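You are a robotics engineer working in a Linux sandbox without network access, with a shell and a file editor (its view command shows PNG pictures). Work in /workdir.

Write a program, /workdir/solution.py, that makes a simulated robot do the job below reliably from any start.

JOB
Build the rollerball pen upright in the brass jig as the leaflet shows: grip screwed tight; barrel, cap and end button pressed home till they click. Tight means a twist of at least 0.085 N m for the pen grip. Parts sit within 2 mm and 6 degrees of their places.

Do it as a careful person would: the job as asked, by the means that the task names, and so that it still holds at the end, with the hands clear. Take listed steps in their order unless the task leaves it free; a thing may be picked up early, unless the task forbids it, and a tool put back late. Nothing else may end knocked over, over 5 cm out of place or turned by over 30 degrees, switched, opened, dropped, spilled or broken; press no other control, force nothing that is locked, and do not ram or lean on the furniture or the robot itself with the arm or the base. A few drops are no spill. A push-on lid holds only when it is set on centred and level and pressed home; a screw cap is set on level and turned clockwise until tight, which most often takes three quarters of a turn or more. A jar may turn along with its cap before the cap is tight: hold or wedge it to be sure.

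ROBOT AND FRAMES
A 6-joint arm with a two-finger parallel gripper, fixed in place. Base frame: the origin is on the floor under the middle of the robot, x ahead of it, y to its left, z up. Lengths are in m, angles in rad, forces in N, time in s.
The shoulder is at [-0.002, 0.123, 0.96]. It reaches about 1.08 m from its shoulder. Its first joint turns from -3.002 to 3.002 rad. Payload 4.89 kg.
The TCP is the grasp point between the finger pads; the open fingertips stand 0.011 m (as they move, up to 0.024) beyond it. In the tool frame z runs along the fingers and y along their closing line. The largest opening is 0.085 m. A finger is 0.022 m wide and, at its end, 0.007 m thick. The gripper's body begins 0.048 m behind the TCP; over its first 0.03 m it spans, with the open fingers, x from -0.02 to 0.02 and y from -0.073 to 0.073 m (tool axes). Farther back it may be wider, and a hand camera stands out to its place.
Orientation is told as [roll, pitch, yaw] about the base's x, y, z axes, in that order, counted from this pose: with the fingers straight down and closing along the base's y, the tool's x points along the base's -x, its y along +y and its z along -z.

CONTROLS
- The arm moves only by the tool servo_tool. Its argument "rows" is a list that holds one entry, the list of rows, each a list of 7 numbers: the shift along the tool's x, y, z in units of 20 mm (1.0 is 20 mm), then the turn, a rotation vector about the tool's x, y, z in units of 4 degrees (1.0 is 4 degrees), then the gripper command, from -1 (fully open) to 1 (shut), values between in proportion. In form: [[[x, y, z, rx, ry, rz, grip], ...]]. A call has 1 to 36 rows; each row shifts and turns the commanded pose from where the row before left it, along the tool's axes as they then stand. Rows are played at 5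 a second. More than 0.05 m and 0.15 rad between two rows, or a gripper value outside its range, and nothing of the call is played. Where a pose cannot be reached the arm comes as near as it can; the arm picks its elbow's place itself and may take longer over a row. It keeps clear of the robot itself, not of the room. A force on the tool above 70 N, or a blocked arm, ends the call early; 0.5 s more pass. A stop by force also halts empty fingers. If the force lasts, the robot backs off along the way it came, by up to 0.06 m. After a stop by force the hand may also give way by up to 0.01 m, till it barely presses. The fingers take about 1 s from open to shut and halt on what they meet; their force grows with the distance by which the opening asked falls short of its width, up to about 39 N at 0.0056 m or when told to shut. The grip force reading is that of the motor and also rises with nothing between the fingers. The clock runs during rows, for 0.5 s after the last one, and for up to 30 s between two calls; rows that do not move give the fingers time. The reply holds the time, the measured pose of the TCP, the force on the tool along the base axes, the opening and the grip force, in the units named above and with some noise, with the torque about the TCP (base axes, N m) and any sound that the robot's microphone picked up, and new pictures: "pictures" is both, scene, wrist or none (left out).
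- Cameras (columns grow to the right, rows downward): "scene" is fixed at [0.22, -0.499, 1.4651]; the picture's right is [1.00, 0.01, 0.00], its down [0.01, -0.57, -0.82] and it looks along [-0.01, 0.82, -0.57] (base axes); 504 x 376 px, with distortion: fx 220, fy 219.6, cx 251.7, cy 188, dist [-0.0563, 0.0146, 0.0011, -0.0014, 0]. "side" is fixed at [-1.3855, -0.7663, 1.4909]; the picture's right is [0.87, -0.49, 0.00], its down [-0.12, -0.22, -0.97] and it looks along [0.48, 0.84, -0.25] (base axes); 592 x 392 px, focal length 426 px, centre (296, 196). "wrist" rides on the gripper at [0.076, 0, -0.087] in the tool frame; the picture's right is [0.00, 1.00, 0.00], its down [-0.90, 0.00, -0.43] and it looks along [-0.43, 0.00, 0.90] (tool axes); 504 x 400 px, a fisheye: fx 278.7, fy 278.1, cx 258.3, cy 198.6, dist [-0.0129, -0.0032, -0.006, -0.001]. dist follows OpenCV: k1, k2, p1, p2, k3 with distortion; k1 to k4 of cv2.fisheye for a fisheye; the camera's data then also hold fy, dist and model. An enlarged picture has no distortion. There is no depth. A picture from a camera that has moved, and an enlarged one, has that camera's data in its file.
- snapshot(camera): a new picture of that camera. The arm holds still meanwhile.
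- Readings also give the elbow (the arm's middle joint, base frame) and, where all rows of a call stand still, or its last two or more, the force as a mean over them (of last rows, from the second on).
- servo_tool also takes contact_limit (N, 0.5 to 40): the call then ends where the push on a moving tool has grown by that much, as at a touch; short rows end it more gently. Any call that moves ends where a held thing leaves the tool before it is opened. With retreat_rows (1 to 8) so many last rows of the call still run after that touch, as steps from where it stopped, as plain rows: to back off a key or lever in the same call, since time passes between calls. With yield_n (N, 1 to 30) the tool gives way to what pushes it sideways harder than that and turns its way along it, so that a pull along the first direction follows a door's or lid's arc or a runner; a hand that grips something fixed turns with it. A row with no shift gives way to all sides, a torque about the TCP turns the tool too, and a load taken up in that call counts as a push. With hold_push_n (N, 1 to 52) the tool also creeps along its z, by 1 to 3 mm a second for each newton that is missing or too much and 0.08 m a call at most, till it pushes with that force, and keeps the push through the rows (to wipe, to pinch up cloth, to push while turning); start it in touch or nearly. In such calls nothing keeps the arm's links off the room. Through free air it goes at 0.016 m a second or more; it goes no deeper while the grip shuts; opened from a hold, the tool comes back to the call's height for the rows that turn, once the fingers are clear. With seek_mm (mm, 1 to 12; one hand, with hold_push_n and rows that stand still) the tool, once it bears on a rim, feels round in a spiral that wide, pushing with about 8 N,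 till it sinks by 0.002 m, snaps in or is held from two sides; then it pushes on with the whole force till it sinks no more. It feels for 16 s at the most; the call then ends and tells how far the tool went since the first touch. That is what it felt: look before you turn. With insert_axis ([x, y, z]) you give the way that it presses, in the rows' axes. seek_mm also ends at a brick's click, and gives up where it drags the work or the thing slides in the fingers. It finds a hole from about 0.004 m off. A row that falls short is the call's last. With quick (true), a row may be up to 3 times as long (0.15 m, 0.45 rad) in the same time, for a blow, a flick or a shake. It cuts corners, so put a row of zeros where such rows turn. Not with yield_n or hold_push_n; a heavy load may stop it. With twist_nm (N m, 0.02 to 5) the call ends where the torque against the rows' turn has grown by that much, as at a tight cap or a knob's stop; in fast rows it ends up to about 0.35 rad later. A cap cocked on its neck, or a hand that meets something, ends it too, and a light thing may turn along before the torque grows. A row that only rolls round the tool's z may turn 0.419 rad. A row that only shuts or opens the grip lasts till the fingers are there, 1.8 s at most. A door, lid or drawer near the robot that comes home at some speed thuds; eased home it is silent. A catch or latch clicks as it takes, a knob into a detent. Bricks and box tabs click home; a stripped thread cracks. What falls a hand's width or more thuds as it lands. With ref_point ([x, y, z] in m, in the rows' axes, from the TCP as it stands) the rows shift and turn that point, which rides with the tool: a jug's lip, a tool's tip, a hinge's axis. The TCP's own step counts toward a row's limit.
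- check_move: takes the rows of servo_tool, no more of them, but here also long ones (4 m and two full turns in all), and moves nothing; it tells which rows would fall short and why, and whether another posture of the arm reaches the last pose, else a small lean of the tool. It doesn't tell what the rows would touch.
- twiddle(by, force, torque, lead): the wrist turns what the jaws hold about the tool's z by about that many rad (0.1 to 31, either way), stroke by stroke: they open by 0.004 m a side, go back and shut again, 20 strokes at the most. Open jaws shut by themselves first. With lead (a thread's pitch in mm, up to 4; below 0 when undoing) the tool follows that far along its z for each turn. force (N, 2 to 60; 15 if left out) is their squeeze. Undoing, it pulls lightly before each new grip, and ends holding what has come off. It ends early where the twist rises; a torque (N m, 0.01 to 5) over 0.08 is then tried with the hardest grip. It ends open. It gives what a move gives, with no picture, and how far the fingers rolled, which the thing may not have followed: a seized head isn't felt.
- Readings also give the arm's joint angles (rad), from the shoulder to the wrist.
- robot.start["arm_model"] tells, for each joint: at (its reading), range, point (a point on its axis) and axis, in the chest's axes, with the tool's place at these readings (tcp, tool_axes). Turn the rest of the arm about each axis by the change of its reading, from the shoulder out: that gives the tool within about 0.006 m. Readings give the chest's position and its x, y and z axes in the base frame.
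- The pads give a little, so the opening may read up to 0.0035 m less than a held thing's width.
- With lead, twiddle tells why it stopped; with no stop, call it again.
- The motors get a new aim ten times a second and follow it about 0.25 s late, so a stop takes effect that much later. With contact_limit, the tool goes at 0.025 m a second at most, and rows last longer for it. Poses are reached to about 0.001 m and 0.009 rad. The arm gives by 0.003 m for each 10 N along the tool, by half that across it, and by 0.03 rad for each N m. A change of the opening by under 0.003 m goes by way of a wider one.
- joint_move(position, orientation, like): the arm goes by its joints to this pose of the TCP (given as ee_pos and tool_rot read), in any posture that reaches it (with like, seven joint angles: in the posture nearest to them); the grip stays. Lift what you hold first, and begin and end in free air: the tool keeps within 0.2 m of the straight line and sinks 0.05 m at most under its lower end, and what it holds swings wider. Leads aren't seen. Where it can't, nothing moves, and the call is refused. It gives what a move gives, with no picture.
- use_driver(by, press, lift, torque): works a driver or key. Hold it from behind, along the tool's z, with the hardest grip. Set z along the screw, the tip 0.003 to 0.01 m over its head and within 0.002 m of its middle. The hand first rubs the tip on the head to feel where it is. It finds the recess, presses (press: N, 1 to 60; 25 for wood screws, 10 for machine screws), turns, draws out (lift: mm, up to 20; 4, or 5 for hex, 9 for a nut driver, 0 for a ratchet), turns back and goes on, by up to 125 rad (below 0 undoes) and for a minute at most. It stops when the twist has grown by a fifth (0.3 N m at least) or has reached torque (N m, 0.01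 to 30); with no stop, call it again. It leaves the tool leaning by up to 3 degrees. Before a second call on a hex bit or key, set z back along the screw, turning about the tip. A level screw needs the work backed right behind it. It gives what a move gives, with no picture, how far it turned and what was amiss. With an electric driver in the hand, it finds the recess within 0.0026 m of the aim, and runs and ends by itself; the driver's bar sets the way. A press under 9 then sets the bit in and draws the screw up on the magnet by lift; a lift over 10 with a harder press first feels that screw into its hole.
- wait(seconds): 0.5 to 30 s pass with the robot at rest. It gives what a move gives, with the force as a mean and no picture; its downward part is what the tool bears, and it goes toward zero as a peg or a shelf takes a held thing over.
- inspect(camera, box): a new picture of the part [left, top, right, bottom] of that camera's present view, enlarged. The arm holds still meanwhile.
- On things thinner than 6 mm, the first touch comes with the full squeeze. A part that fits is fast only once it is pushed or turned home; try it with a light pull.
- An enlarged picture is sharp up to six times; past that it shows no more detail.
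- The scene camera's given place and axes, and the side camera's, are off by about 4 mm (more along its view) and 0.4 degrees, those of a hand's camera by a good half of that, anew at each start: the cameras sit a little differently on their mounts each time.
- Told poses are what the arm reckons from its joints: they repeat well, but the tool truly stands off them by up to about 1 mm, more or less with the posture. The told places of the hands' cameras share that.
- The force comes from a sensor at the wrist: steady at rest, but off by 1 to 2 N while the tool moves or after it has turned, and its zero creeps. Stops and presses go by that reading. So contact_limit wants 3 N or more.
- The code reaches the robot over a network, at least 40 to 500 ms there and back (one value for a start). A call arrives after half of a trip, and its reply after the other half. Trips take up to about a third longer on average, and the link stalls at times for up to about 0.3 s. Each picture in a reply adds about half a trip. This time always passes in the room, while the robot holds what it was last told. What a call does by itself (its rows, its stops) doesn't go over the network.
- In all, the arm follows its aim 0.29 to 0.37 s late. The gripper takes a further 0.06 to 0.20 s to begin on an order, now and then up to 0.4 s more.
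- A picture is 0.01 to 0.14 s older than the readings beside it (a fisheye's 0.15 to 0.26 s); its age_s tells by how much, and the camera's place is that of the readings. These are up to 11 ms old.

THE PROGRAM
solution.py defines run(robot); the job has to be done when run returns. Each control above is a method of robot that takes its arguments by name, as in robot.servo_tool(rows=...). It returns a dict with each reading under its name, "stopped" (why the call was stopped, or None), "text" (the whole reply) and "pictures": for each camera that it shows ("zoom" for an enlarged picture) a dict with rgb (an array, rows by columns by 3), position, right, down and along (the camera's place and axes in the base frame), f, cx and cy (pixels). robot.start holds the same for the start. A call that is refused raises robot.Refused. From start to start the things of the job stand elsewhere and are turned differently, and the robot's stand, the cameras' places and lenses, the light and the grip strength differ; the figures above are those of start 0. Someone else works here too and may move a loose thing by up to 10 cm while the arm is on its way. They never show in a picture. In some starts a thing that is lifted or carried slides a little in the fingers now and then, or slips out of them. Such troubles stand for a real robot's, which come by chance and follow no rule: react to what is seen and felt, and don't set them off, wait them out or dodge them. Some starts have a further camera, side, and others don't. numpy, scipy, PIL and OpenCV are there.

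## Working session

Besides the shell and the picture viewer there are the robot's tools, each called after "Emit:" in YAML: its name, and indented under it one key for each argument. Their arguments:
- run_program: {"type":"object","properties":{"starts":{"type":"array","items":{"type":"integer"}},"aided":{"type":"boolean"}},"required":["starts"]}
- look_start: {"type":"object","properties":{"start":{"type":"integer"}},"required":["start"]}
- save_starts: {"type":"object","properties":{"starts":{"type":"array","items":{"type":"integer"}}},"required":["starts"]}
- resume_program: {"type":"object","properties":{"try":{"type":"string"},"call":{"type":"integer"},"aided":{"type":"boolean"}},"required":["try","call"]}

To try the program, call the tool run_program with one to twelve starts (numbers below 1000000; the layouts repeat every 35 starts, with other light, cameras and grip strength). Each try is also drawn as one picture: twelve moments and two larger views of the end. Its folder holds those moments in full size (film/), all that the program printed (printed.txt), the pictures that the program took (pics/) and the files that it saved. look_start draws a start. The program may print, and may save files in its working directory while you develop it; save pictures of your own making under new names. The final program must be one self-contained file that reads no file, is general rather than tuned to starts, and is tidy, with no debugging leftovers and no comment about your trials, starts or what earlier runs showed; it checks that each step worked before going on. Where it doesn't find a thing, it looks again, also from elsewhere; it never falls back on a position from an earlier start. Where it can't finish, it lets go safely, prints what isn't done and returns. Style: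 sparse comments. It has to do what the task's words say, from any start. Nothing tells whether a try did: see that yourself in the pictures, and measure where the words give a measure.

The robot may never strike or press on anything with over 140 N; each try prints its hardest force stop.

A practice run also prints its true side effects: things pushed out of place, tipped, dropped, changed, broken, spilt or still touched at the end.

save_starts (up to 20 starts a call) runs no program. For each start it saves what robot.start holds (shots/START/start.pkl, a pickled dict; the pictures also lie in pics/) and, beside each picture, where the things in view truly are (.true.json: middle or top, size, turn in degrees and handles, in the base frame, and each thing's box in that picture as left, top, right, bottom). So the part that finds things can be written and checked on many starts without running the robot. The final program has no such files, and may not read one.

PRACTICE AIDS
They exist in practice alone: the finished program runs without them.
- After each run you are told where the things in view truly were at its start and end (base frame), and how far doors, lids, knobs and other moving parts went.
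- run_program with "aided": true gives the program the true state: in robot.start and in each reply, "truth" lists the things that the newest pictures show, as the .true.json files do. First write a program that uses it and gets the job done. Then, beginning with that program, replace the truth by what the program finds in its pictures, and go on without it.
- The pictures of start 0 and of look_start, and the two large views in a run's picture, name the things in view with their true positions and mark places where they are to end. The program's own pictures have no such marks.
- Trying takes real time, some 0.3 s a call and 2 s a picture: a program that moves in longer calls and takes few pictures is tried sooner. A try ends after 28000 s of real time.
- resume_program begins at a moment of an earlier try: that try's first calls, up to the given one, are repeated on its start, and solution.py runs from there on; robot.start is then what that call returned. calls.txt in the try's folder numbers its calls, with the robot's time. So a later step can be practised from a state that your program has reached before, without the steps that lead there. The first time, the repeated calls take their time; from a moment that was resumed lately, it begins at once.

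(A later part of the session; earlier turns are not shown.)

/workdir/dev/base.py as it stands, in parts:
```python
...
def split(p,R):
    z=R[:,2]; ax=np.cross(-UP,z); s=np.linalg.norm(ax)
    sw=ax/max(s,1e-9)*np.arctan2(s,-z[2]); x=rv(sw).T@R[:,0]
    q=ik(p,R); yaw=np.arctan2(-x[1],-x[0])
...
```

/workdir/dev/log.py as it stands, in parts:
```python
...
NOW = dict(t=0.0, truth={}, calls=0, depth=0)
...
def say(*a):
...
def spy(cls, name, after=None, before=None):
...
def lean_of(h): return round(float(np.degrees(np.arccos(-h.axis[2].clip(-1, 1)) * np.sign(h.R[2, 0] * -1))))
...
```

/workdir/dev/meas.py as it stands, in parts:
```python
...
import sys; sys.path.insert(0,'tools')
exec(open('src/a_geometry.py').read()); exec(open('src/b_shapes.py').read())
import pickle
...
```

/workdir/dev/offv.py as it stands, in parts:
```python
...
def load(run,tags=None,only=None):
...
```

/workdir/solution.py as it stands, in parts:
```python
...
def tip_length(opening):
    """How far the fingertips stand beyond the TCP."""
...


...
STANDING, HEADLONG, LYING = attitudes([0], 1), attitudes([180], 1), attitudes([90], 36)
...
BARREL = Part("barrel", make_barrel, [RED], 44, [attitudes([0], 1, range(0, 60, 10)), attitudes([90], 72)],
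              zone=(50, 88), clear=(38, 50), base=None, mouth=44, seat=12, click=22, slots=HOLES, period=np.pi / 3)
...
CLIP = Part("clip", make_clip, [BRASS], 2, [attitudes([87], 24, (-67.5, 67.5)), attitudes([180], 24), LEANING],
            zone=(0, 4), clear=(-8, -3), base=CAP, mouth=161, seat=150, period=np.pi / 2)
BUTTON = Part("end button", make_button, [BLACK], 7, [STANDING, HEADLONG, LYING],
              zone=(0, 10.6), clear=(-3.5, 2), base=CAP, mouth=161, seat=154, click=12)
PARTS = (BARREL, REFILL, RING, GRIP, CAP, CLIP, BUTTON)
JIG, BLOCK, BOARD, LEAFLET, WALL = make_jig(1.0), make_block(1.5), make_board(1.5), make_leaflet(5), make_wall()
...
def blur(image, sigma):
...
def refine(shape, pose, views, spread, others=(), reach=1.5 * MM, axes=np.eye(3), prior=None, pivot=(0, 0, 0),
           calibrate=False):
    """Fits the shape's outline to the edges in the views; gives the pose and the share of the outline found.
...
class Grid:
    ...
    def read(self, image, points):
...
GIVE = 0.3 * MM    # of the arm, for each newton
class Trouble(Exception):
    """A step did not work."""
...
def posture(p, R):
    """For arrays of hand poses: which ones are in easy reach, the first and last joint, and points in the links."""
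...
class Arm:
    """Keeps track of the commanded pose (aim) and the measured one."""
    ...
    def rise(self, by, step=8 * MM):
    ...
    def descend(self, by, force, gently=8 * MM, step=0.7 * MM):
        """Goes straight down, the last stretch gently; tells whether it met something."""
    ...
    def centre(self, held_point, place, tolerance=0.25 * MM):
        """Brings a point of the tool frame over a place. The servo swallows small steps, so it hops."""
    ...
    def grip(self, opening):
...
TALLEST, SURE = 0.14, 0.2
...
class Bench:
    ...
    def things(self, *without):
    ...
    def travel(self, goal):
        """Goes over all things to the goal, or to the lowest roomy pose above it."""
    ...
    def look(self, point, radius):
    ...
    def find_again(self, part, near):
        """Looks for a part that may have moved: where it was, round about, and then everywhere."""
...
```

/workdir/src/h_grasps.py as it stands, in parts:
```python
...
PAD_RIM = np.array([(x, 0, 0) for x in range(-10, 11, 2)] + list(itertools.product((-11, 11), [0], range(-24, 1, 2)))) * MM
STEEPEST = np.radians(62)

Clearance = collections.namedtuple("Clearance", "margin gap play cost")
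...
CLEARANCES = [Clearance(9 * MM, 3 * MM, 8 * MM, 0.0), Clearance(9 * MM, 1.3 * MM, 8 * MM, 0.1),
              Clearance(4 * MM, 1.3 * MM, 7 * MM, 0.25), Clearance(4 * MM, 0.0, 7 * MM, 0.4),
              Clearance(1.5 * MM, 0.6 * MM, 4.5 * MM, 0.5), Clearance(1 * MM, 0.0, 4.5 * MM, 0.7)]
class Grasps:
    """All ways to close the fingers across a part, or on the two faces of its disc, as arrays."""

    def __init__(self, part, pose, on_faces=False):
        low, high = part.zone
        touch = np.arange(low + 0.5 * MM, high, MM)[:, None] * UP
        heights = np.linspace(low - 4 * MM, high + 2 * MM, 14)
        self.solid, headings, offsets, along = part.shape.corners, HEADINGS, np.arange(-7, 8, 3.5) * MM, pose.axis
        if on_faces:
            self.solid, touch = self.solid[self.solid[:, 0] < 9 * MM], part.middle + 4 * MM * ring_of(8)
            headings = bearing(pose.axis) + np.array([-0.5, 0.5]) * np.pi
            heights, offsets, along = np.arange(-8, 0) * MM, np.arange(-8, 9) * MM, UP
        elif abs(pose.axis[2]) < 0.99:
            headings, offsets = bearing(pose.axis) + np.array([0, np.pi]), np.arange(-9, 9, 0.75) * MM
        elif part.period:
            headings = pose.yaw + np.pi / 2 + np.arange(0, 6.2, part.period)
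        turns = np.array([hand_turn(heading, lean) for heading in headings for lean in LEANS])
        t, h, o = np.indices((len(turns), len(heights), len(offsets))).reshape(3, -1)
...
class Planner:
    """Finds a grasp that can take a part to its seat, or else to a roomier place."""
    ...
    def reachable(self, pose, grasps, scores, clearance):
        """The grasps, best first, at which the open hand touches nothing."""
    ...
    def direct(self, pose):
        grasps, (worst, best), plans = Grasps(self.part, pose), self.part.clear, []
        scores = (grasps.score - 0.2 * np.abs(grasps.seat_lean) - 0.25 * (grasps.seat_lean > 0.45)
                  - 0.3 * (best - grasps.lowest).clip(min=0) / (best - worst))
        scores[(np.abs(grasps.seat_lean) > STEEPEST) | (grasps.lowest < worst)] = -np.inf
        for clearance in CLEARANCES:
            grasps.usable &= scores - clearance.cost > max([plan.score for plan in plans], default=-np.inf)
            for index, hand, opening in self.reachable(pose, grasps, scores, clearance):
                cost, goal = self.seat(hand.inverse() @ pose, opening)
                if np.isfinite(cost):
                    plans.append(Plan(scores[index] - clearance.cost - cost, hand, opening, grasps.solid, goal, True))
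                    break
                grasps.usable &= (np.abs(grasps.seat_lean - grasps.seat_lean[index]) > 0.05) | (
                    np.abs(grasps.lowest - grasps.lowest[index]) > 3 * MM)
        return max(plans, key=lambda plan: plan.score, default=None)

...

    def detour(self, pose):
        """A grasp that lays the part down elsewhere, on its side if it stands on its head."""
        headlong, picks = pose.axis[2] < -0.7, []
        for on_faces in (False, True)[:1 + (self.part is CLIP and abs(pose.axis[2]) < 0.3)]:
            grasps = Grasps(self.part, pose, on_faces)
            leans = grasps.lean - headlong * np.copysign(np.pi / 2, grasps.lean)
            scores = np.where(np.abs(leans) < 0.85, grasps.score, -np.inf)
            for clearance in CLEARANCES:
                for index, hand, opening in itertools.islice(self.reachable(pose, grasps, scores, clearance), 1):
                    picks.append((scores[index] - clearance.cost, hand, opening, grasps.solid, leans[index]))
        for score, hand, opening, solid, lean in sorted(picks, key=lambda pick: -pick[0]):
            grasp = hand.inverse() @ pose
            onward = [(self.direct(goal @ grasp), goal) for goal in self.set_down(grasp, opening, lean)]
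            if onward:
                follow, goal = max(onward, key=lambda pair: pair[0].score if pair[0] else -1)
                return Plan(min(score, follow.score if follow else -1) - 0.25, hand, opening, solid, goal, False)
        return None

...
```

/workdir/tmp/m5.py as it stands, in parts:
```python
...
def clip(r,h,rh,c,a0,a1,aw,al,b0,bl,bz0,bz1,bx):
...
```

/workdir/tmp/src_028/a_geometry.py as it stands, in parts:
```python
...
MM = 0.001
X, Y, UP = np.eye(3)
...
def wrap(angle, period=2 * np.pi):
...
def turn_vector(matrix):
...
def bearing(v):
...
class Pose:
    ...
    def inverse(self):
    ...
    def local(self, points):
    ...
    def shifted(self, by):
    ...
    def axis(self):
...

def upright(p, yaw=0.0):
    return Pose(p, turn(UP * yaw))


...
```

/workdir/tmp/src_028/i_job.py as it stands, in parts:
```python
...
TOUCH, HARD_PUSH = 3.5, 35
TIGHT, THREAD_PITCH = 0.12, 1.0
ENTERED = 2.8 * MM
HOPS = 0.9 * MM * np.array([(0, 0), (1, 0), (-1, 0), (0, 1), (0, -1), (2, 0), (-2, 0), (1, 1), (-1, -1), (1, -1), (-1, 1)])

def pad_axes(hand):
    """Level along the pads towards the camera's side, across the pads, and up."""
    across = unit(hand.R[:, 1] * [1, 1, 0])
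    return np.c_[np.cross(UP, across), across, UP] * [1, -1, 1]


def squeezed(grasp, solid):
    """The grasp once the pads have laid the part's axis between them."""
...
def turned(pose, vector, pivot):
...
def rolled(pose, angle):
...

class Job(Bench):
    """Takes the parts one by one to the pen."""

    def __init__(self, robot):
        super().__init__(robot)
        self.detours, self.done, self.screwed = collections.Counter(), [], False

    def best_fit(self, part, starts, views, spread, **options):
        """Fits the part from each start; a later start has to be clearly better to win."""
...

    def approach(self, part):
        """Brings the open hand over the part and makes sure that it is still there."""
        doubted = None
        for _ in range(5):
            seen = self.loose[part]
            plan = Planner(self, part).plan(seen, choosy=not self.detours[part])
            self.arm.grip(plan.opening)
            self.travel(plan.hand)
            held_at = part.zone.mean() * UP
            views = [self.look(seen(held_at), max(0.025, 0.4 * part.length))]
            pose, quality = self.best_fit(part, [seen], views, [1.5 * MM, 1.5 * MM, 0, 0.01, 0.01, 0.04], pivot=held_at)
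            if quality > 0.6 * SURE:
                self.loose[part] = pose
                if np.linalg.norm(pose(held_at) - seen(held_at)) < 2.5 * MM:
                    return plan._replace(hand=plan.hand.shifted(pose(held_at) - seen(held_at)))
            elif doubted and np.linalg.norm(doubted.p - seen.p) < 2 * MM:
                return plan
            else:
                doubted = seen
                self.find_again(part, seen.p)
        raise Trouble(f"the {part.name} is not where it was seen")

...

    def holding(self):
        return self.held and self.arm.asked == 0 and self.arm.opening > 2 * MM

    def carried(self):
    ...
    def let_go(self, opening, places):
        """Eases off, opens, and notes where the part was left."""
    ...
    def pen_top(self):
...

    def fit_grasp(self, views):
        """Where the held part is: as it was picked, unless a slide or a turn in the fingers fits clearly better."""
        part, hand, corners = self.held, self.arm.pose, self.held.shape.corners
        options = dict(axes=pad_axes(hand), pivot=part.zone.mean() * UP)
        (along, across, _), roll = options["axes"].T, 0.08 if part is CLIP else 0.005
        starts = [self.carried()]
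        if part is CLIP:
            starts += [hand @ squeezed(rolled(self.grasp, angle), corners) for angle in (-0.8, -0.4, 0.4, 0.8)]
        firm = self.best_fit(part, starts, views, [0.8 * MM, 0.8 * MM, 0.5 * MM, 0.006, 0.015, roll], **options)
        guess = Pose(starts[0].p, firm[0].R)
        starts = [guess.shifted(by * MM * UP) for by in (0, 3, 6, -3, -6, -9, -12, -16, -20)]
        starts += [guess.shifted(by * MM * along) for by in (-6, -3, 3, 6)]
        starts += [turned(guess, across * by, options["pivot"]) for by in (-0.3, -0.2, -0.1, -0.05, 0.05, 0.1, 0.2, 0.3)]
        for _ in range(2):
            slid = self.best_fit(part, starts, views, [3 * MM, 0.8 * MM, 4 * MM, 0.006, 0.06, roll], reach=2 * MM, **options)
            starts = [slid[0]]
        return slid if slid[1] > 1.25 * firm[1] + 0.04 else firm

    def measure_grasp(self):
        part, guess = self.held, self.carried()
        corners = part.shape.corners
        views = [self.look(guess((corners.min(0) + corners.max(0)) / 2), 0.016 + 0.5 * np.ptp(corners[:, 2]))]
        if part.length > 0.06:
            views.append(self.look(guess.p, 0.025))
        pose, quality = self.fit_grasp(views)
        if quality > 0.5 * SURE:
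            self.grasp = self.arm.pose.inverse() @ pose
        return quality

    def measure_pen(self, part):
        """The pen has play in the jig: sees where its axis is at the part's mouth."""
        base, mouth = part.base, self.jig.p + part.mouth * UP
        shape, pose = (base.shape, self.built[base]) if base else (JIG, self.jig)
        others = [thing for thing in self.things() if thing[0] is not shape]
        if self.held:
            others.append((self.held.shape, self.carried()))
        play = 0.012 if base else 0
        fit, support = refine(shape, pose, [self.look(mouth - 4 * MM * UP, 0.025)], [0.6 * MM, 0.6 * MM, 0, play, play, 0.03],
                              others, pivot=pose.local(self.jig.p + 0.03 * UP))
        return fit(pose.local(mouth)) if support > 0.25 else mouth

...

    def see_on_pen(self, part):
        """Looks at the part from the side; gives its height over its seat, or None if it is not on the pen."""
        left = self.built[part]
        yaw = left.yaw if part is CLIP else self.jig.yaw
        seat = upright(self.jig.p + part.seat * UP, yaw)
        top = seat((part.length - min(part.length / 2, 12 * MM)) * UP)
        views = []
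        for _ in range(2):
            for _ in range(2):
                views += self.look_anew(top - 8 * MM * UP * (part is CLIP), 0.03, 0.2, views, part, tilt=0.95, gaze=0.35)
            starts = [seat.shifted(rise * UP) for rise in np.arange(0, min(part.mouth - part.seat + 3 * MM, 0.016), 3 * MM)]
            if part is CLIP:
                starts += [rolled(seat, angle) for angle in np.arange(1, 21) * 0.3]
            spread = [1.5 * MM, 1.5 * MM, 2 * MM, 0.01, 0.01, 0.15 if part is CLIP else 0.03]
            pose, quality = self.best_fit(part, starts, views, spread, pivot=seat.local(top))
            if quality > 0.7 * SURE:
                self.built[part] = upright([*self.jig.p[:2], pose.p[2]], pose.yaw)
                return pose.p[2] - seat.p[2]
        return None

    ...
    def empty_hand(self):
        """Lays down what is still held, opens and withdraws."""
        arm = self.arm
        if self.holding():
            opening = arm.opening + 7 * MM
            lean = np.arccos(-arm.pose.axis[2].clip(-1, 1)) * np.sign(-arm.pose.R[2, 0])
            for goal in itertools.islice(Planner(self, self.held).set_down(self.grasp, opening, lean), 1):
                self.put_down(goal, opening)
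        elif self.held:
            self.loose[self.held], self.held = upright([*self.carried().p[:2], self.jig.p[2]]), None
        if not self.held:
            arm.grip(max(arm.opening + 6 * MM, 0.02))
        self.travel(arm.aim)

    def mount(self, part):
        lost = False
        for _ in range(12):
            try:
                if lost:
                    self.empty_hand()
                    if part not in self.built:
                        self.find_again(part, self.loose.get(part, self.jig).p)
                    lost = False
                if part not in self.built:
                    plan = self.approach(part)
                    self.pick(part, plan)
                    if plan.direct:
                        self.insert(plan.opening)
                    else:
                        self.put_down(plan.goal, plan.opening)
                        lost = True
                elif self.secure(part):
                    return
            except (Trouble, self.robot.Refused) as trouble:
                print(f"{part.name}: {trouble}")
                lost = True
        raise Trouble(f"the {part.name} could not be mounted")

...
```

```bash
cd /workdir; python3 - <<'E'
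def sub(path, old, new):
    s=open(path).read(); assert s.count(old)==1,(path,old,s.count(old)); open(path,'w').write(s.replace(old,new))
def between(path, a, b, new):
    s=open(path).read(); i=s.index(a); j=s.index(b,i); open(path,'w').write(s[:i]+new+s[j:])
H='src/h_grasps.py'
sub(H,'''STEEPEST = np.radians(62)
''','''STEEPEST, TIP_OVER = np.radians([62, 72])
''')
sub(H,'''    """All ways to close the fingers across a part, or on the two faces of its disc, as arrays."""

    def __init__(self, part, pose, on_faces=False):
        low, high = part.zone
''','''    """All ways to close the fingers across a stretch of a part, or on its two ends, as arrays."""

    def __init__(self, part, pose, stretch, on_ends=False):
        low, high = stretch
''')
sub(H,'        if on_faces:\n','        if on_ends:\n')
sub(H,'Grasps(self.part, pose), self.part.clear','Grasps(self.part, pose, self.part.zone), self.part.clear')
between(H,'    def detour(self, pose):','        for score, hand, opening, solid, lean in sorted','''    def detour(self, pose):
        """A grasp that lays the part down elsewhere, on its side if it stands on its head."""
        part, picks = self.part, []
        headlong, lying = pose.axis[2] < -0.7, abs(pose.axis[2]) < 0.3
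        stretch = (part.zone[0] * (not lying), part.zone[1])
        for on_ends in (False, True)[:1 + (lying and part.length < 0.06)]:
            grasps = Grasps(part, pose, stretch, on_ends)
            leans = grasps.lean - headlong * np.copysign(TIP_OVER, grasps.lean)
            scores = np.where((-0.95 < leans) & (leans < 0.65), grasps.score - 0.3 * (on_ends and part is not CLIP), -np.inf)
            if headlong:
                x, _, z = np.einsum("ni,nij->jn", pose(part.middle) - grasps.p, grasps.R)
                below = (tip_length(part.girth) - z) * np.cos(leans) + 11 * MM * np.abs(np.sin(leans)) - x * np.sin(leans)
                scores -= 100 * (below - part.girth / 2).clip(min=0)
            for clearance in CLEARANCES:
                for index, hand, opening in itertools.islice(self.reachable(pose, grasps, scores, clearance), 1):
                    picks.append((scores[index] - clearance.cost, hand, opening, grasps.solid, leans[index]))
''')
J='src/i_job.py'
between(J,'ENTERED = ','\n\ndef pad_axes','''ENTERED, CAPTURE = 2.8 * MM, 0.55 * MM    # how deep a part is surely in, and how near its hole it drops in
''')
sub(J,'''class Job(Bench):''','''def likeliest_hole(touches, spread):
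    """Where the hole most likely is after these touches on its rim; a deeper touch was on its chamfer."""
    offsets = np.dstack(np.mgrid[-20:21, -20:21]) * 0.2 * MM
    belief = (1 + np.sum((offsets / spread) ** 2, 2) / 4) ** -3
    for *place, height in touches:
        away = np.linalg.norm(offsets - place, axis=2) / CAPTURE
        belief *= 1 - 0.85 * np.exp(-away ** 4)
        if height < np.median(np.array(touches)[:, 2]) - 0.4 * MM:
            belief *= 0.4 + np.exp(-(away / 2.2) ** 4)
    return offsets.reshape(-1, 2)[blur(belief, 1.5).argmax()]


class Job(Bench):''')
between(J,'    def approach(self, part):','    def holding(self):','''    def rested(self, part, pose):
        """The pose with the part's lowest point on the floor under it."""
        floors = np.r_[self.floors(pose(part.middle)), self.jig.p[2] + part.slots[:, 2]]
        gap = min(floors - pose(part.shape.corners)[:, 2].min(), key=abs)
        return pose.shifted(gap * UP) if abs(gap) < 4 * MM else pose

    def approach(self, part):
        """Brings the open hand over the part and makes sure that it is still there."""
        doubted, held_at = None, part.zone.mean() * UP
        for _ in range(5):
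            seen = self.rested(part, self.loose[part])
            plan = Planner(self, part).plan(seen, choosy=not self.detours[part])
            self.arm.grip(plan.opening)
            self.travel(plan.hand)
            views = [self.look(seen(held_at), max(0.025, 0.4 * part.length))]
            starts = [seen @ twin for twin in (Pose(), *TWINS.get(part, ()))]
            pose, quality = self.best_fit(part, starts, views, [1.5 * MM, 1.5 * MM, 0, 0.01, 0.01, 0.04], pivot=held_at)
            shift = pose(held_at) - seen(held_at)
            if quality > 0.5 * SURE:
                self.loose[part] = pose
                if np.linalg.norm(shift) < 2.5 * MM and angle_between(pose, seen) < 0.2:
                    return plan._replace(hand=plan.hand.shifted(shift))
            elif doubted and np.linalg.norm(doubted.p - seen.p) < 2 * MM:
                return plan
            else:
                doubted = seen
                self.find_again(part, seen.p)
        raise Trouble(f"the {part.name} is not where it was seen")

    def pick(self, part, plan):
        arm = self.arm
        arm.centre(np.zeros(3), plan.hand.p)
        arm.descend(arm.pose.p[2] - plan.hand.p[2], 5, 5 * MM, 1.2 * MM)
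        if arm.pose.p[2] > plan.hand.p[2] + 2 * MM:
            raise Trouble("the fingers met something")
        grasps = [squeezed(arm.pose.inverse() @ self.loose[part], plan.solid)]
        if part.period and abs(grasps[0].axis[1]) < 0.7:
            on_flats = rolled(grasps[0], wrap(bearing(grasps[0].R[1]), part.period))
            grasps += [squeezed(rolled(on_flats, angle), plan.solid) for angle in (0, np.pi / 6)[:1 + (part is BARREL)]]
        arm.grip(0.0)
        misses = [abs(np.ptp(grasp(plan.solid)[:, 1]) - arm.opening - 0.4 * MM) for grasp in grasps]
        if min(misses) > min(3.5 * MM, part.girth / 2):
            raise Trouble(f"the fingers missed the {part.name}")
        self.held, self.grasp = part, grasps[np.argmin([misses[0] + 0.5 * MM, *misses[1:]])]
        del self.loose[part]

''')
between(J,'    def fit_grasp(self, views):','    def see_on_pen(self, part):','''    def fit_grasp(self, views):
        """Where the held part is: as it was picked, unless a slide or a turn in the fingers fits clearly better."""
        part, hand = self.held, self.arm.pose
        axes, pivot = pad_axes(hand), part.zone.mean() * UP
        (along, across, _), (tilt, roll) = axes.T, (0.02, 0.08) if part is CLIP else (0.006, 0.005)
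        starts = [self.carried()]
        if part.period:
            starts += [hand @ squeezed(rolled(self.grasp, k * part.period / 4), part.shape.corners) for k in (-2, -1, 1, 2)]
        firm = self.best_fit(part, starts, views, [0.8 * MM, 0.8 * MM, 0.5 * MM, tilt, 0.015, roll], axes=axes, pivot=pivot)
        guess = Pose(starts[0].p, firm[0].R)
        starts += [guess.shifted(by * MM * way) for way in (UP, along) for by in (-9, -6, -3, 3, 6)]
        starts += [turned(guess, across * by, pivot) for by in (-0.3, -0.2, -0.1, -0.05, 0.05, 0.1, 0.2, 0.3)]
        for _ in range(2):
            slid = self.best_fit(part, starts, views, [3 * MM, 0.8 * MM, 4 * MM, 3 * tilt, 0.06, 2 * roll],
                                 axes=axes, pivot=pivot, reach=2 * MM)
            starts = [slid[0]]
        return slid if slid[1] > max(1.3 * firm[1] + 0.04, SURE) else firm

    def measure_grasp(self):
        part, guess = self.held, self.carried()
        corners = part.shape.corners
        views = [self.look(guess((corners.min(0) + corners.max(0)) / 2), 0.016 + 0.5 * np.ptp(corners[:, 2]))]
        if part.length > 0.06:
            views.append(self.look(guess.p, 0.025))
        pose, quality = self.fit_grasp(views)
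        if quality > 0.5 * SURE:
            self.grasp = self.arm.pose.inverse() @ pose

    def measure_pen(self, part):
        """The pen has play in the jig: sees where its axis is at the part's mouth."""
        base, mouth = part.base, self.jig.p + part.mouth * UP
        shape, pose = (base.shape, self.built[base]) if base else (JIG, self.jig)
        others = [thing for thing in self.things() if thing[0] is not shape]
        if self.held:
            others.append((self.held.shape, self.carried()))
        play, views = 0.009 if base else 0, [self.look(mouth - 4 * MM * UP, 0.025)]
        fit, support = refine(shape, pose, views, [0.6 * MM, 0.6 * MM, 0.4 * MM, play, play, 0.03], others,
                              pivot=pose.local(self.jig.p + 0.03 * UP))
        return np.r_[fit(pose.local(mouth))[:2], mouth[2]] if support > 0.25 else mouth

    def line_up(self, opening):
        """Measures part and pen from one place, then holds the part just over its mouth; gives the mouth."""
        part, arm = self.held, self.arm
        for _ in range(3):
            cost, hand = Planner(self, part).seat(self.grasp, opening)
            if not np.isfinite(cost):
                raise Trouble(f"the {part.name} is held badly")
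            seated = hand @ self.grasp
            self.travel(hand.shifted((self.pen_top() + 10 * MM - seated.p[2]) * UP - 36 * MM * pad_axes(hand)[:, 0]))
            self.measure_grasp()
            if angle_between(self.carried(), seated) < 0.08:
                break
        mouth, now = self.measure_pen(part), self.carried()
        beside = mouth + 2.5 * MM * seated.R[:, 0] * (part is CLIP)
        height = max(now.p[2], self.pen_top() + 7 * MM - part.shape.corners[:, 2].min())
        over = Pose([*beside[:2], height], seated.R) @ self.grasp.inverse()
        arm.move(arm.aim.shifted((height - now.p[2]) * UP), over, step=0.012)
        arm.centre(self.grasp.p, beside)
        arm.descend(self.carried().p[2] - mouth[2] - 4 * MM, TOUCH, 3 * MM, 1.5 * MM)
        return mouth

    def feel_in(self, mouth):
        """Lowers the held part onto its mouth, and hops about on the rim till it goes in."""
        arm, axes, touches = self.arm, pad_axes(self.arm.pose), []
        sight = (mouth - (arm.pose @ self.eye.mount).p) @ axes
        spread = np.hypot(0.6, [min(1.5, 0.6 * abs(sight[0] / sight[2])), 0]) * MM
        arm.centre(self.grasp.p, mouth)
        for _ in range(14):
            met = arm.descend(self.carried().p[2] - mouth[2] + 5 * MM, TOUCH, 12 * MM)
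            if not self.holding():
                raise Trouble(f"the {self.held.name} slipped out")
            touches.append((self.carried().p - mouth) @ axes)
            rim = np.median(np.array(touches)[:, 2])
            if not met or touches[-1][2] < max(-ENTERED, min(-1 * MM, rim - 2.5 * MM)):
                return True
            goal = mouth + axes[:, :2] @ likeliest_hole(touches, spread)
            arm.rise(2.5 * MM)
            arm.centre(self.grasp.p, goal)
        if abs(rim) < 8 * MM:
            self.grasp = arm.pose.inverse() @ self.carried().shifted(-rim * UP)
        return False

    def push_home(self):
        """Tells whether the held part went down to its seat."""
        part, arm = self.held, self.arm
        seat, force = self.jig.p[2] + part.seat, part.click or TOUCH + 1
        beyond = force * GIVE + 1.5 * MM
        arm.descend(self.carried().p[2] - seat + beyond, force, beyond + 5 * MM, (0.6 + 0.02 * force) * MM)
        return arm.clicked or self.carried().p[2] - seat < max(5.5 * MM, 0.2 * (part.mouth - part.seat))

    def insert(self, opening):
        if not any(self.feel_in(self.line_up(opening)) and self.push_home() for _ in range(4)):
            raise Trouble(f"the {self.held.name} does not go in")
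        self.let_go(opening, self.built)

''')
sub(J,'''            self.loose[self.held], self.held = upright([*self.carried().p[:2], self.jig.p[2]]), None
''','''            last = self.carried()
            if np.linalg.norm((last.p - self.jig.p)[:2]) < 4 * MM:
                self.built[self.held] = last
            else:
                self.loose[self.held] = upright([*last.p[:2], self.jig.p[2]])
            self.held = None
''')
sub(J,'''                    plan = self.approach(part)
''','''                    plan, self.arm.clicked = self.approach(part), False
''')
sub(J,'''

def pad_axes(hand):''','''TWINS = {BARREL: [upright((0, 0, 0), angle) for angle in (-0.35, 0.35)],    # poses that look much the same
         BUTTON: [Pose(BUTTON.length * UP, HEADLONG[0])]}


def pad_axes(hand):''')
sub('src/a_geometry.py','''def upright(p''','''def angle_between(a, b):
    return np.linalg.norm(turn_vector(a.R @ b.R.T))


def upright(p''')
E
cat > dev/resume.py <<'E'

# ---- resume from the start of a part of an earlier run (RUN, PART set below)
def build(self):
    s = {n: s for n, c, s in pickle.load(open(f'/workdir/runs/{RUN}/log.pkl', 'rb'))['events']}[PART]
    th = {n: Pose(*p) for n, p in s['things'].items()}; by = {p.name: p for p in PARTS}
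    self.jig = th['jig']; self.fixtures = {JIG: th['jig'], LEAFLET: th['leaflet'], WALL: th['leaflet'], BOARD: th['board'], BLOCK: th['block']}
    self.built = {by[n]: th[n] for n in s['built']}; self.loose = {p: th[p.name] for p in PARTS if p.name in th and p not in self.built}
    self.eye.error, self.eye.gain = s['error'], s['gain']; self.arm.asked = self.arm.opening
    for part in PARTS[PARTS.index(by[PART]):][:globals().get('COUNT', 9)]:
        self.mount(part); self.done.append(part)
Job.build = build
E
cat > tools/res.sh <<'E'
# tools/res.sh 028_start152 "end button" [count] [extra files]: builds a resuming solution.py and prints the call to resume at
cd /workdir; printf "\nRUN, PART, COUNT = '%s', '%s', %s\n" "$1" "$2" "${3:-9}" > tmp/cfg.py
cat src/*.py dev/log.py dev/resume.py tmp/cfg.py "${@:4}" > solution.py; python3 -m py_compile solution.py
python3 -c "
import pickle; print({n:c for n,c,s in pickle.load(open('runs/$1/log.pkl','rb'))['events']})"
E
cat >> dev/log.py <<'E'
_move = Arm.move
def move(self, *goals, **k):
    try: _move(self, *goals, **k)
    except Trouble as e:
        g = goals[-1]; say('MOVE RAISED', str(e)[:60], 'goal', g.p * 1e3, 'lean', lean_of(g), 'roll', round(float(np.degrees(posture(g.p, g.R)[2]))), 'easy', posture(g.p, g.R)[0], 'miss', (self.pose.p - g.p) * 1e3, round(np.degrees(angle_between(g, self.pose))), 'q', np.degrees(NOW['last'].get('joint angles')), NOW['last']['text'][:400].split('\n')[0]); raise
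Arm.move = move
spy(Job, 'push_home', lambda s, r, c: r or say('push_home RAISED short'))
E
export OMP_NUM_THREADS=1 OPENBLAS_NUM_THREADS=1; time python3 tmp/p4.py barrel,grip,button,button:h 4; python3 tmp/h5.py clip '026*,027*,028*' | cut -c1-110
```

```text
barrel Counter({'detour': 27, 'direct': 4, 'fail': 1}) tmax 3.3
    D-0.68:9>9 0.03:36>-54 D-0.16:9>9 D-0.14:0>0 D0.14:0>0 D-0.16:9>9 D-0.14:0>0 0.11:36>-54 0.03:36>-54 D-0.15:0>0 D-0.46:0>0 D-0.15:0>0 D-0.15:0>0
grip Counter({'detour': 21, 'direct': 4, 'fail': 3}) tmax 3.0
    D-0.11:0>0 D-0.11:0>0 D-0.10:0>0 D-0.10:0>0 D-0.55:9>9 D-0.10:-9>-9 D-0.10:0>0 D-0.29:-18>-18 D-0.25:9>9 D-0.16:0>0 D-0.09:0>0 D-0.09:0>0
button Counter({'detour': 19, 'direct': 8, 'fail': 1}) tmax 2.9
    D-0.40:0>0 D-0.40:0>0 D-0.40:0>0 D-0.40:18>18 D-0.39:0>0 D-0.40:0>0 D-0.40:0>0 D-0.40:18>18 -0.32:-45>45 D-0.38:0>0 D-0.38:0>0 -0.26:-45>45 -0.15:36>-54
buttonh Counter({'detour': 24, 'fail': 4}) tmax 1.5
    D-1.25:18>-54 D-1.25:18>-54 D-1.25:27>-45 D-1.25:18>-54 D-1.25:27>-45 D-1.25:18>-54 D-1.25:-54>18 D-1.25:-54>18 D-1.25:-54>18 D-1.25:-54>18 D-1.25:-54>18
start3 v75 q 0.42 moved [ 1.13 -0.94 -1.41] (array([-0.8,  1.1,  0.1]), 1, 1)
start1 v70 q 0.66 moved [-0.88  0.87  0.45] (array([ 0.8,  0.3, -2.2]), 1, 1)
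start22 v76 q 0.67 moved [ 0.35 -0.69 -0.32] (array([-0.9, -0. , -1. ]), 2, 2)
start30 v74 q 0.62 moved [0.66 0.53 0.12] (array([ 1.2, -1.2, -2.1]), 1, 1)
start7 v73 q 0.22 moved [ 0.36  0.1  -0.38] (array([-0.1, -0.8,  0.1]), 1, 1)
start140 v76 q 0.42 moved [-0.6  -0.37  0.44] (array([-0.8,  1.9,  0.5]), 1, 0)
start142 v70 q 0.66 moved [0.04 0.25 0.42] (array([-0.1,  0.2, -2.2]), 1, 1)
start145 v76 q 0.04 moved [ 0.04 -0.77  0.89] (array([ 0. , -2.1, -0.1]), 1, 9)
start145 v86 q 0.30 moved [-2.48  0.72 -3.97] (array([ 2.9, -1.3, -4.3]), 3, 1)
start152 v73 q 0.71 moved [-1.5   0.2   0.05] (array([-1.6,  2.1, -5. ]), 3, 2)
start154 v73 q 0.18 moved [-0.34  0.76  0.35] (array([ 1., -0.,  0.]), 1, 1)
start160 v80 q 0.64 moved [-1.17  0.61 -0.16] (array([-0.5,  1. , -3.2]), 0, 2)
start172 v73 q 0.49 moved [-0.14 -1.7   0.46] (array([-2. ,  0.8, -0.6]), 2, 3)
real	1m34.261s
user	2m50.485s
sys	0m1.004s
```

```bash
cd /workdir && cat tools/build.sh && wc -l src/*.py && cat tools/res.sh && cat dev/resume.py && cat dev/log.py
```

```text
cd /workdir; cat src/*.py dev/log.py "$@" > solution.py; python3 -m py_compile solution.py && echo built
   88 src/a_geometry.py
  147 src/b_shapes.py
  145 src/c_models.py
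  251 src/d_vision.py
  200 src/e_finding.py
  172 src/f_arm.py
  267 src/g_bench.py
  160 src/h_grasps.py
  364 src/i_job.py
 1794 total
# tools/res.sh 028_start152 "end button" [count] [extra files]: builds a resuming solution.py and prints the call to resume at
cd /workdir; printf "\nRUN, PART, COUNT = '%s', '%s', %s\n" "$1" "$2" "${3:-9}" > tmp/cfg.py
cat src/*.py dev/log.py dev/resume.py tmp/cfg.py "${@:4}" > solution.py; python3 -m py_compile solution.py
python3 -c "
import pickle; print({n:c for n,c,s in pickle.load(open('runs/$1/log.pkl','rb'))['events']})"

# ---- resume from the start of a part of an earlier run (RUN, PART set below)
def build(self):
    s = {n: s for n, c, s in pickle.load(open(f'/workdir/runs/{RUN}/log.pkl', 'rb'))['events']}[PART]
    th = {n: Pose(*p) for n, p in s['things'].items()}; by = {p.name: p for p in PARTS}
    self.jig = th['jig']; self.fixtures = {JIG: th['jig'], LEAFLET: th['leaflet'], WALL: th['leaflet'], BOARD: th['board'], BLOCK: th['block']}
    self.built = {by[n]: th[n] for n in s['built']}; self.loose = {p: th[p.name] for p in PARTS if p.name in th and p not in self.built}
    self.eye.error, self.eye.gain = s['error'], s['gain']; self.arm.asked = self.arm.opening
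    for part in PARTS[PARTS.index(by[PART]):][:globals().get('COUNT', 9)]:
        self.mount(part); self.done.append(part)
Job.build = build


# ---- development logging
import pickle, time, sys, traceback
LOG = dict(log=[], truth={}, events=[])
NOW = dict(t=0.0, truth={}, calls=0, depth=0)
TN={'barrel':'pen barrel','refill':'ink refill','trim ring':'trim ring','grip':'pen grip','cap':'pen cap','clip':'pocket clip','end button':'end button'}
def say(*a):
    with np.printoptions(precision=1, suppress=True, linewidth=200): print(f"[{NOW['calls']} {NOW['t']:.0f}s v{len(LOG['log'])}]" + ' ' * NOW['depth'], *a, file=open('say.txt', 'a'))
def note_truth(r):
    for t in r.get('truth') or []:
        LOG['truth'].setdefault(t['name'], t); old = NOW['truth'].get(t['name']); NOW['truth'][t['name']] = t; t['call'] = NOW['calls']
        h = NOW['job'].held
        if old and np.linalg.norm(np.subtract(old['centre'], t['centre'])) > 0.004 and TN.get(NOW.get('part')) != t['name']:
            say('!! MOVED', t['name'], old['centre'], t['centre'], old.get('tilt'), t.get('tilt'), 'last seen', old['call'])
class Spy:
    def __init__(s, r): s.r = r; s.start = r.start; s.Refused = r.Refused
    def __getattr__(s, n):
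        f = getattr(s.r, n)
        def call(**k):
            r = f(**k); NOW['calls'] += 1; NOW['t'] = r.get('t', NOW['t']); note_truth(r)
            heard = r['text'].partition('heard:')[2].split('\n')[0]
            st = r.get('stopped')
            if heard or (st and 'changed by as much as was asked' not in st): say('   *', n, 'heard:' + heard if heard else '', st and st[:130].replace('the force on the tool changed by as much as was asked', 'CONTACT').split('CONTACT')[0], r.get('contact_force'))
            if n == 'twiddle': say('   twiddle', r.get('fingers rolled'), r['ee_pos'], r.get('torque'))
            NOW['last'] = r
            return r
        return call
def state(self):
    return dict(things={n: (p.p, p.R) for n, p in [*((k.name, v) for k, v in {**self.loose, **self.built}.items()), *((n, self.fixtures[s]) for n, s in dict(jig=JIG, leaflet=LEAFLET, board=BOARD, block=BLOCK).items() if s in self.fixtures)]},
        built=[p.name for p in self.built], held=self.held and (self.held.name, self.grasp.p, self.grasp.R), error=self.eye.error.copy(), gain=self.eye.gain.copy())
def zoom(self, box):
    r = self.robot.inspect(camera="wrist", box=[float(e) for e in box]); pic = r["pictures"]["zoom"]
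    f = sys._getframe(1); names = []
    while f and len(names) < 9: names.append(f.f_code.co_name); f = f.f_back
    tag = [n for n in names if n not in ('look', 'look_anew', 'look_twice', '<listcomp>', 'wrapped')][0]
    LOG['log'].append(None)
    with open('views.pkl', 'ab') as out: pickle.dump(dict(cp=self.eye.mount.p, cR=self.eye.mount.R, tag=tag, part=NOW.get('part'), call=NOW['calls'], pic=pic, p=self.arm.pose.p, R=self.arm.pose.R, w=self.arm.opening, truth=r.get('truth'), **state(self)), out)
    LOG.update(cp=self.eye.mount.p, cR=self.eye.mount.R)
    v = View(pic, self.arm.pose, self.arm.opening, self.eye); v.index = len(LOG['log']) - 1
    return v
Bench.zoom = zoom
def terr(part, pose):
    t = NOW['truth'].get(TN[part.name])
    if t is None or pose is None: return ''
    c = pose((part.shape.corners.min(0) + part.shape.corners.max(0)) / 2)
    return f"err {((c - t['centre']) * 1e3).round(1)} tilt {np.degrees(np.arccos(pose.axis[2].clip(-1, 1))):.0f}/{t['tilt']}" + (' stale' if t['call'] < NOW['calls'] - 1 else '')
def spy(cls, name, after=None, before=None):
    f = getattr(cls, name)
    def wrapped(self, *a, **k):
        ctx = before(self, *a) if before else None
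        NOW['depth'] += 1
        try: r = f(self, *a, **k)
        except Exception as e:
            NOW['depth'] -= 1; say(name, 'RAISED', repr(e)); raise
        NOW['depth'] -= 1
        if after: after(self, r, ctx, *a)
        return r
    setattr(cls, name, wrapped)
def lean_of(h): return round(float(np.degrees(np.arccos(-h.axis[2].clip(-1, 1)) * np.sign(h.R[2, 0] * -1))))
def b_mount(s, part): NOW['part'] = part.name; say('==', part.name); LOG['events'].append((part.name, NOW['calls'], state(s)))
spy(Job, 'mount', before=b_mount)
spy(Bench, 'survey', lambda s, r, c: say('survey jig', s.jig.p * 1e3, round(np.degrees(s.jig.yaw), 1), 'cal', s.eye.error * 1e3, *[f"\n      {p.name} {terr(p, q)}" for p, q in s.loose.items()]))
spy(Bench, 'examine', lambda s, r, c, part, spot, *a: say('examine', part.name, spot * 1e3, '->', [p.name for p in s.loose if p not in c]), lambda s, *a: set(s.loose))
spy(Bench, 'find_again', lambda s, r, c, part, near: say('find_again', part.name, terr(part, s.loose.get(part))))
spy(Planner, 'plan', lambda s, r, c, *a: say('plan', 'direct' if r.direct else 'DETOUR', round(r.score, 2), 'lean', lean_of(r.hand), '->', lean_of(r.goal), 'open', round(r.opening * 1e3, 1)))
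spy(Job, 'best_fit', lambda s, r, c, part, starts, *a: say(' fit', sys._getframe(2).f_code.co_name, 'q', round(r[1], 2), 'moved', (r[0](part.middle) - starts[0](part.middle)) * 1e3, 'turn', np.degrees(turn_vector(r[0].R @ starts[0].R.T)), terr(part, r[0])))
spy(Job, 'pick', lambda s, r, c, part, plan: say('picked w', round(s.arm.opening * 1e3, 1), 'miss', (s.arm.pose.p - plan.hand.p) * 1e3))
spy(Job, 'measure_pen', lambda s, r, c, part: say(' pen off', (r - s.jig.p)[:2] * 1e3))
def a_descend(s, r, c, by, force, *a):
    j = NOW['job']
    if j.held: say('  descend', round(by * 1e3, 1), force, 'met' if r else 'free', 'foot', (j.carried().p - j.jig.p) * 1e3, 'F', NOW['last'].get('contact_force'))
    elif r: say('  descend met', force, NOW['last'].get('contact_force'))
spy(Arm, 'descend', a_descend)
spy(Job, 'feel_in', lambda s, r, c, *a: say('feel_in', r))
spy(Job, 'see_on_pen', lambda s, r, c, part: say('on pen', r and round(r * 1e3, 1), 'yaw', part in s.built and round(np.degrees(wrap(s.built[part].yaw - s.jig.yaw)), 1)))
spy(Bench, 'press_on', lambda s, r, c, point, force: say('press_on', force, round((r - point[2]) * 1e3, 1)))
for _n in ('put_down', 'screw', 'turn_clip', 'empty_hand', 'find_jig', 'calibrate', 'search_everywhere'): spy(Job if hasattr(Job, _n) and not hasattr(Bench, _n) else Bench, _n, lambda s, r, c, *a, _n=_n: say(_n))
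def save(): pickle.dump(LOG, open('log.pkl', 'wb'))
_init = Job.__init__
def __init__(self, robot): NOW['job'] = self; _init(self, robot)
Job.__init__ = __init__
_run = run
def run(robot):
    t = time.process_time()
    try: _run(Spy(robot))
    except Exception: say(traceback.format_exc()); print(traceback.format_exc()[-300:])
    finally: say('end cpu', round(time.process_time() - t)); save()
_move = Arm.move
def move(self, *goals, **k):
    try: _move(self, *goals, **k)
    except Trouble as e:
        g = goals[-1]; say('MOVE RAISED', str(e)[:60], 'goal', g.p * 1e3, 'lean', lean_of(g), 'roll', round(float(np.degrees(posture(g.p, g.R)[2]))), 'easy', posture(g.p, g.R)[0], 'miss', (self.pose.p - g.p) * 1e3, round(np.degrees(angle_between(g, self.pose))), 'q', np.degrees(NOW['last'].get('joint angles')), NOW['last']['text'][:400].split('\n')[0]); raise
Arm.move = move
spy(Job, 'push_home', lambda s, r, c: r or say('push_home RAISED short'))
```

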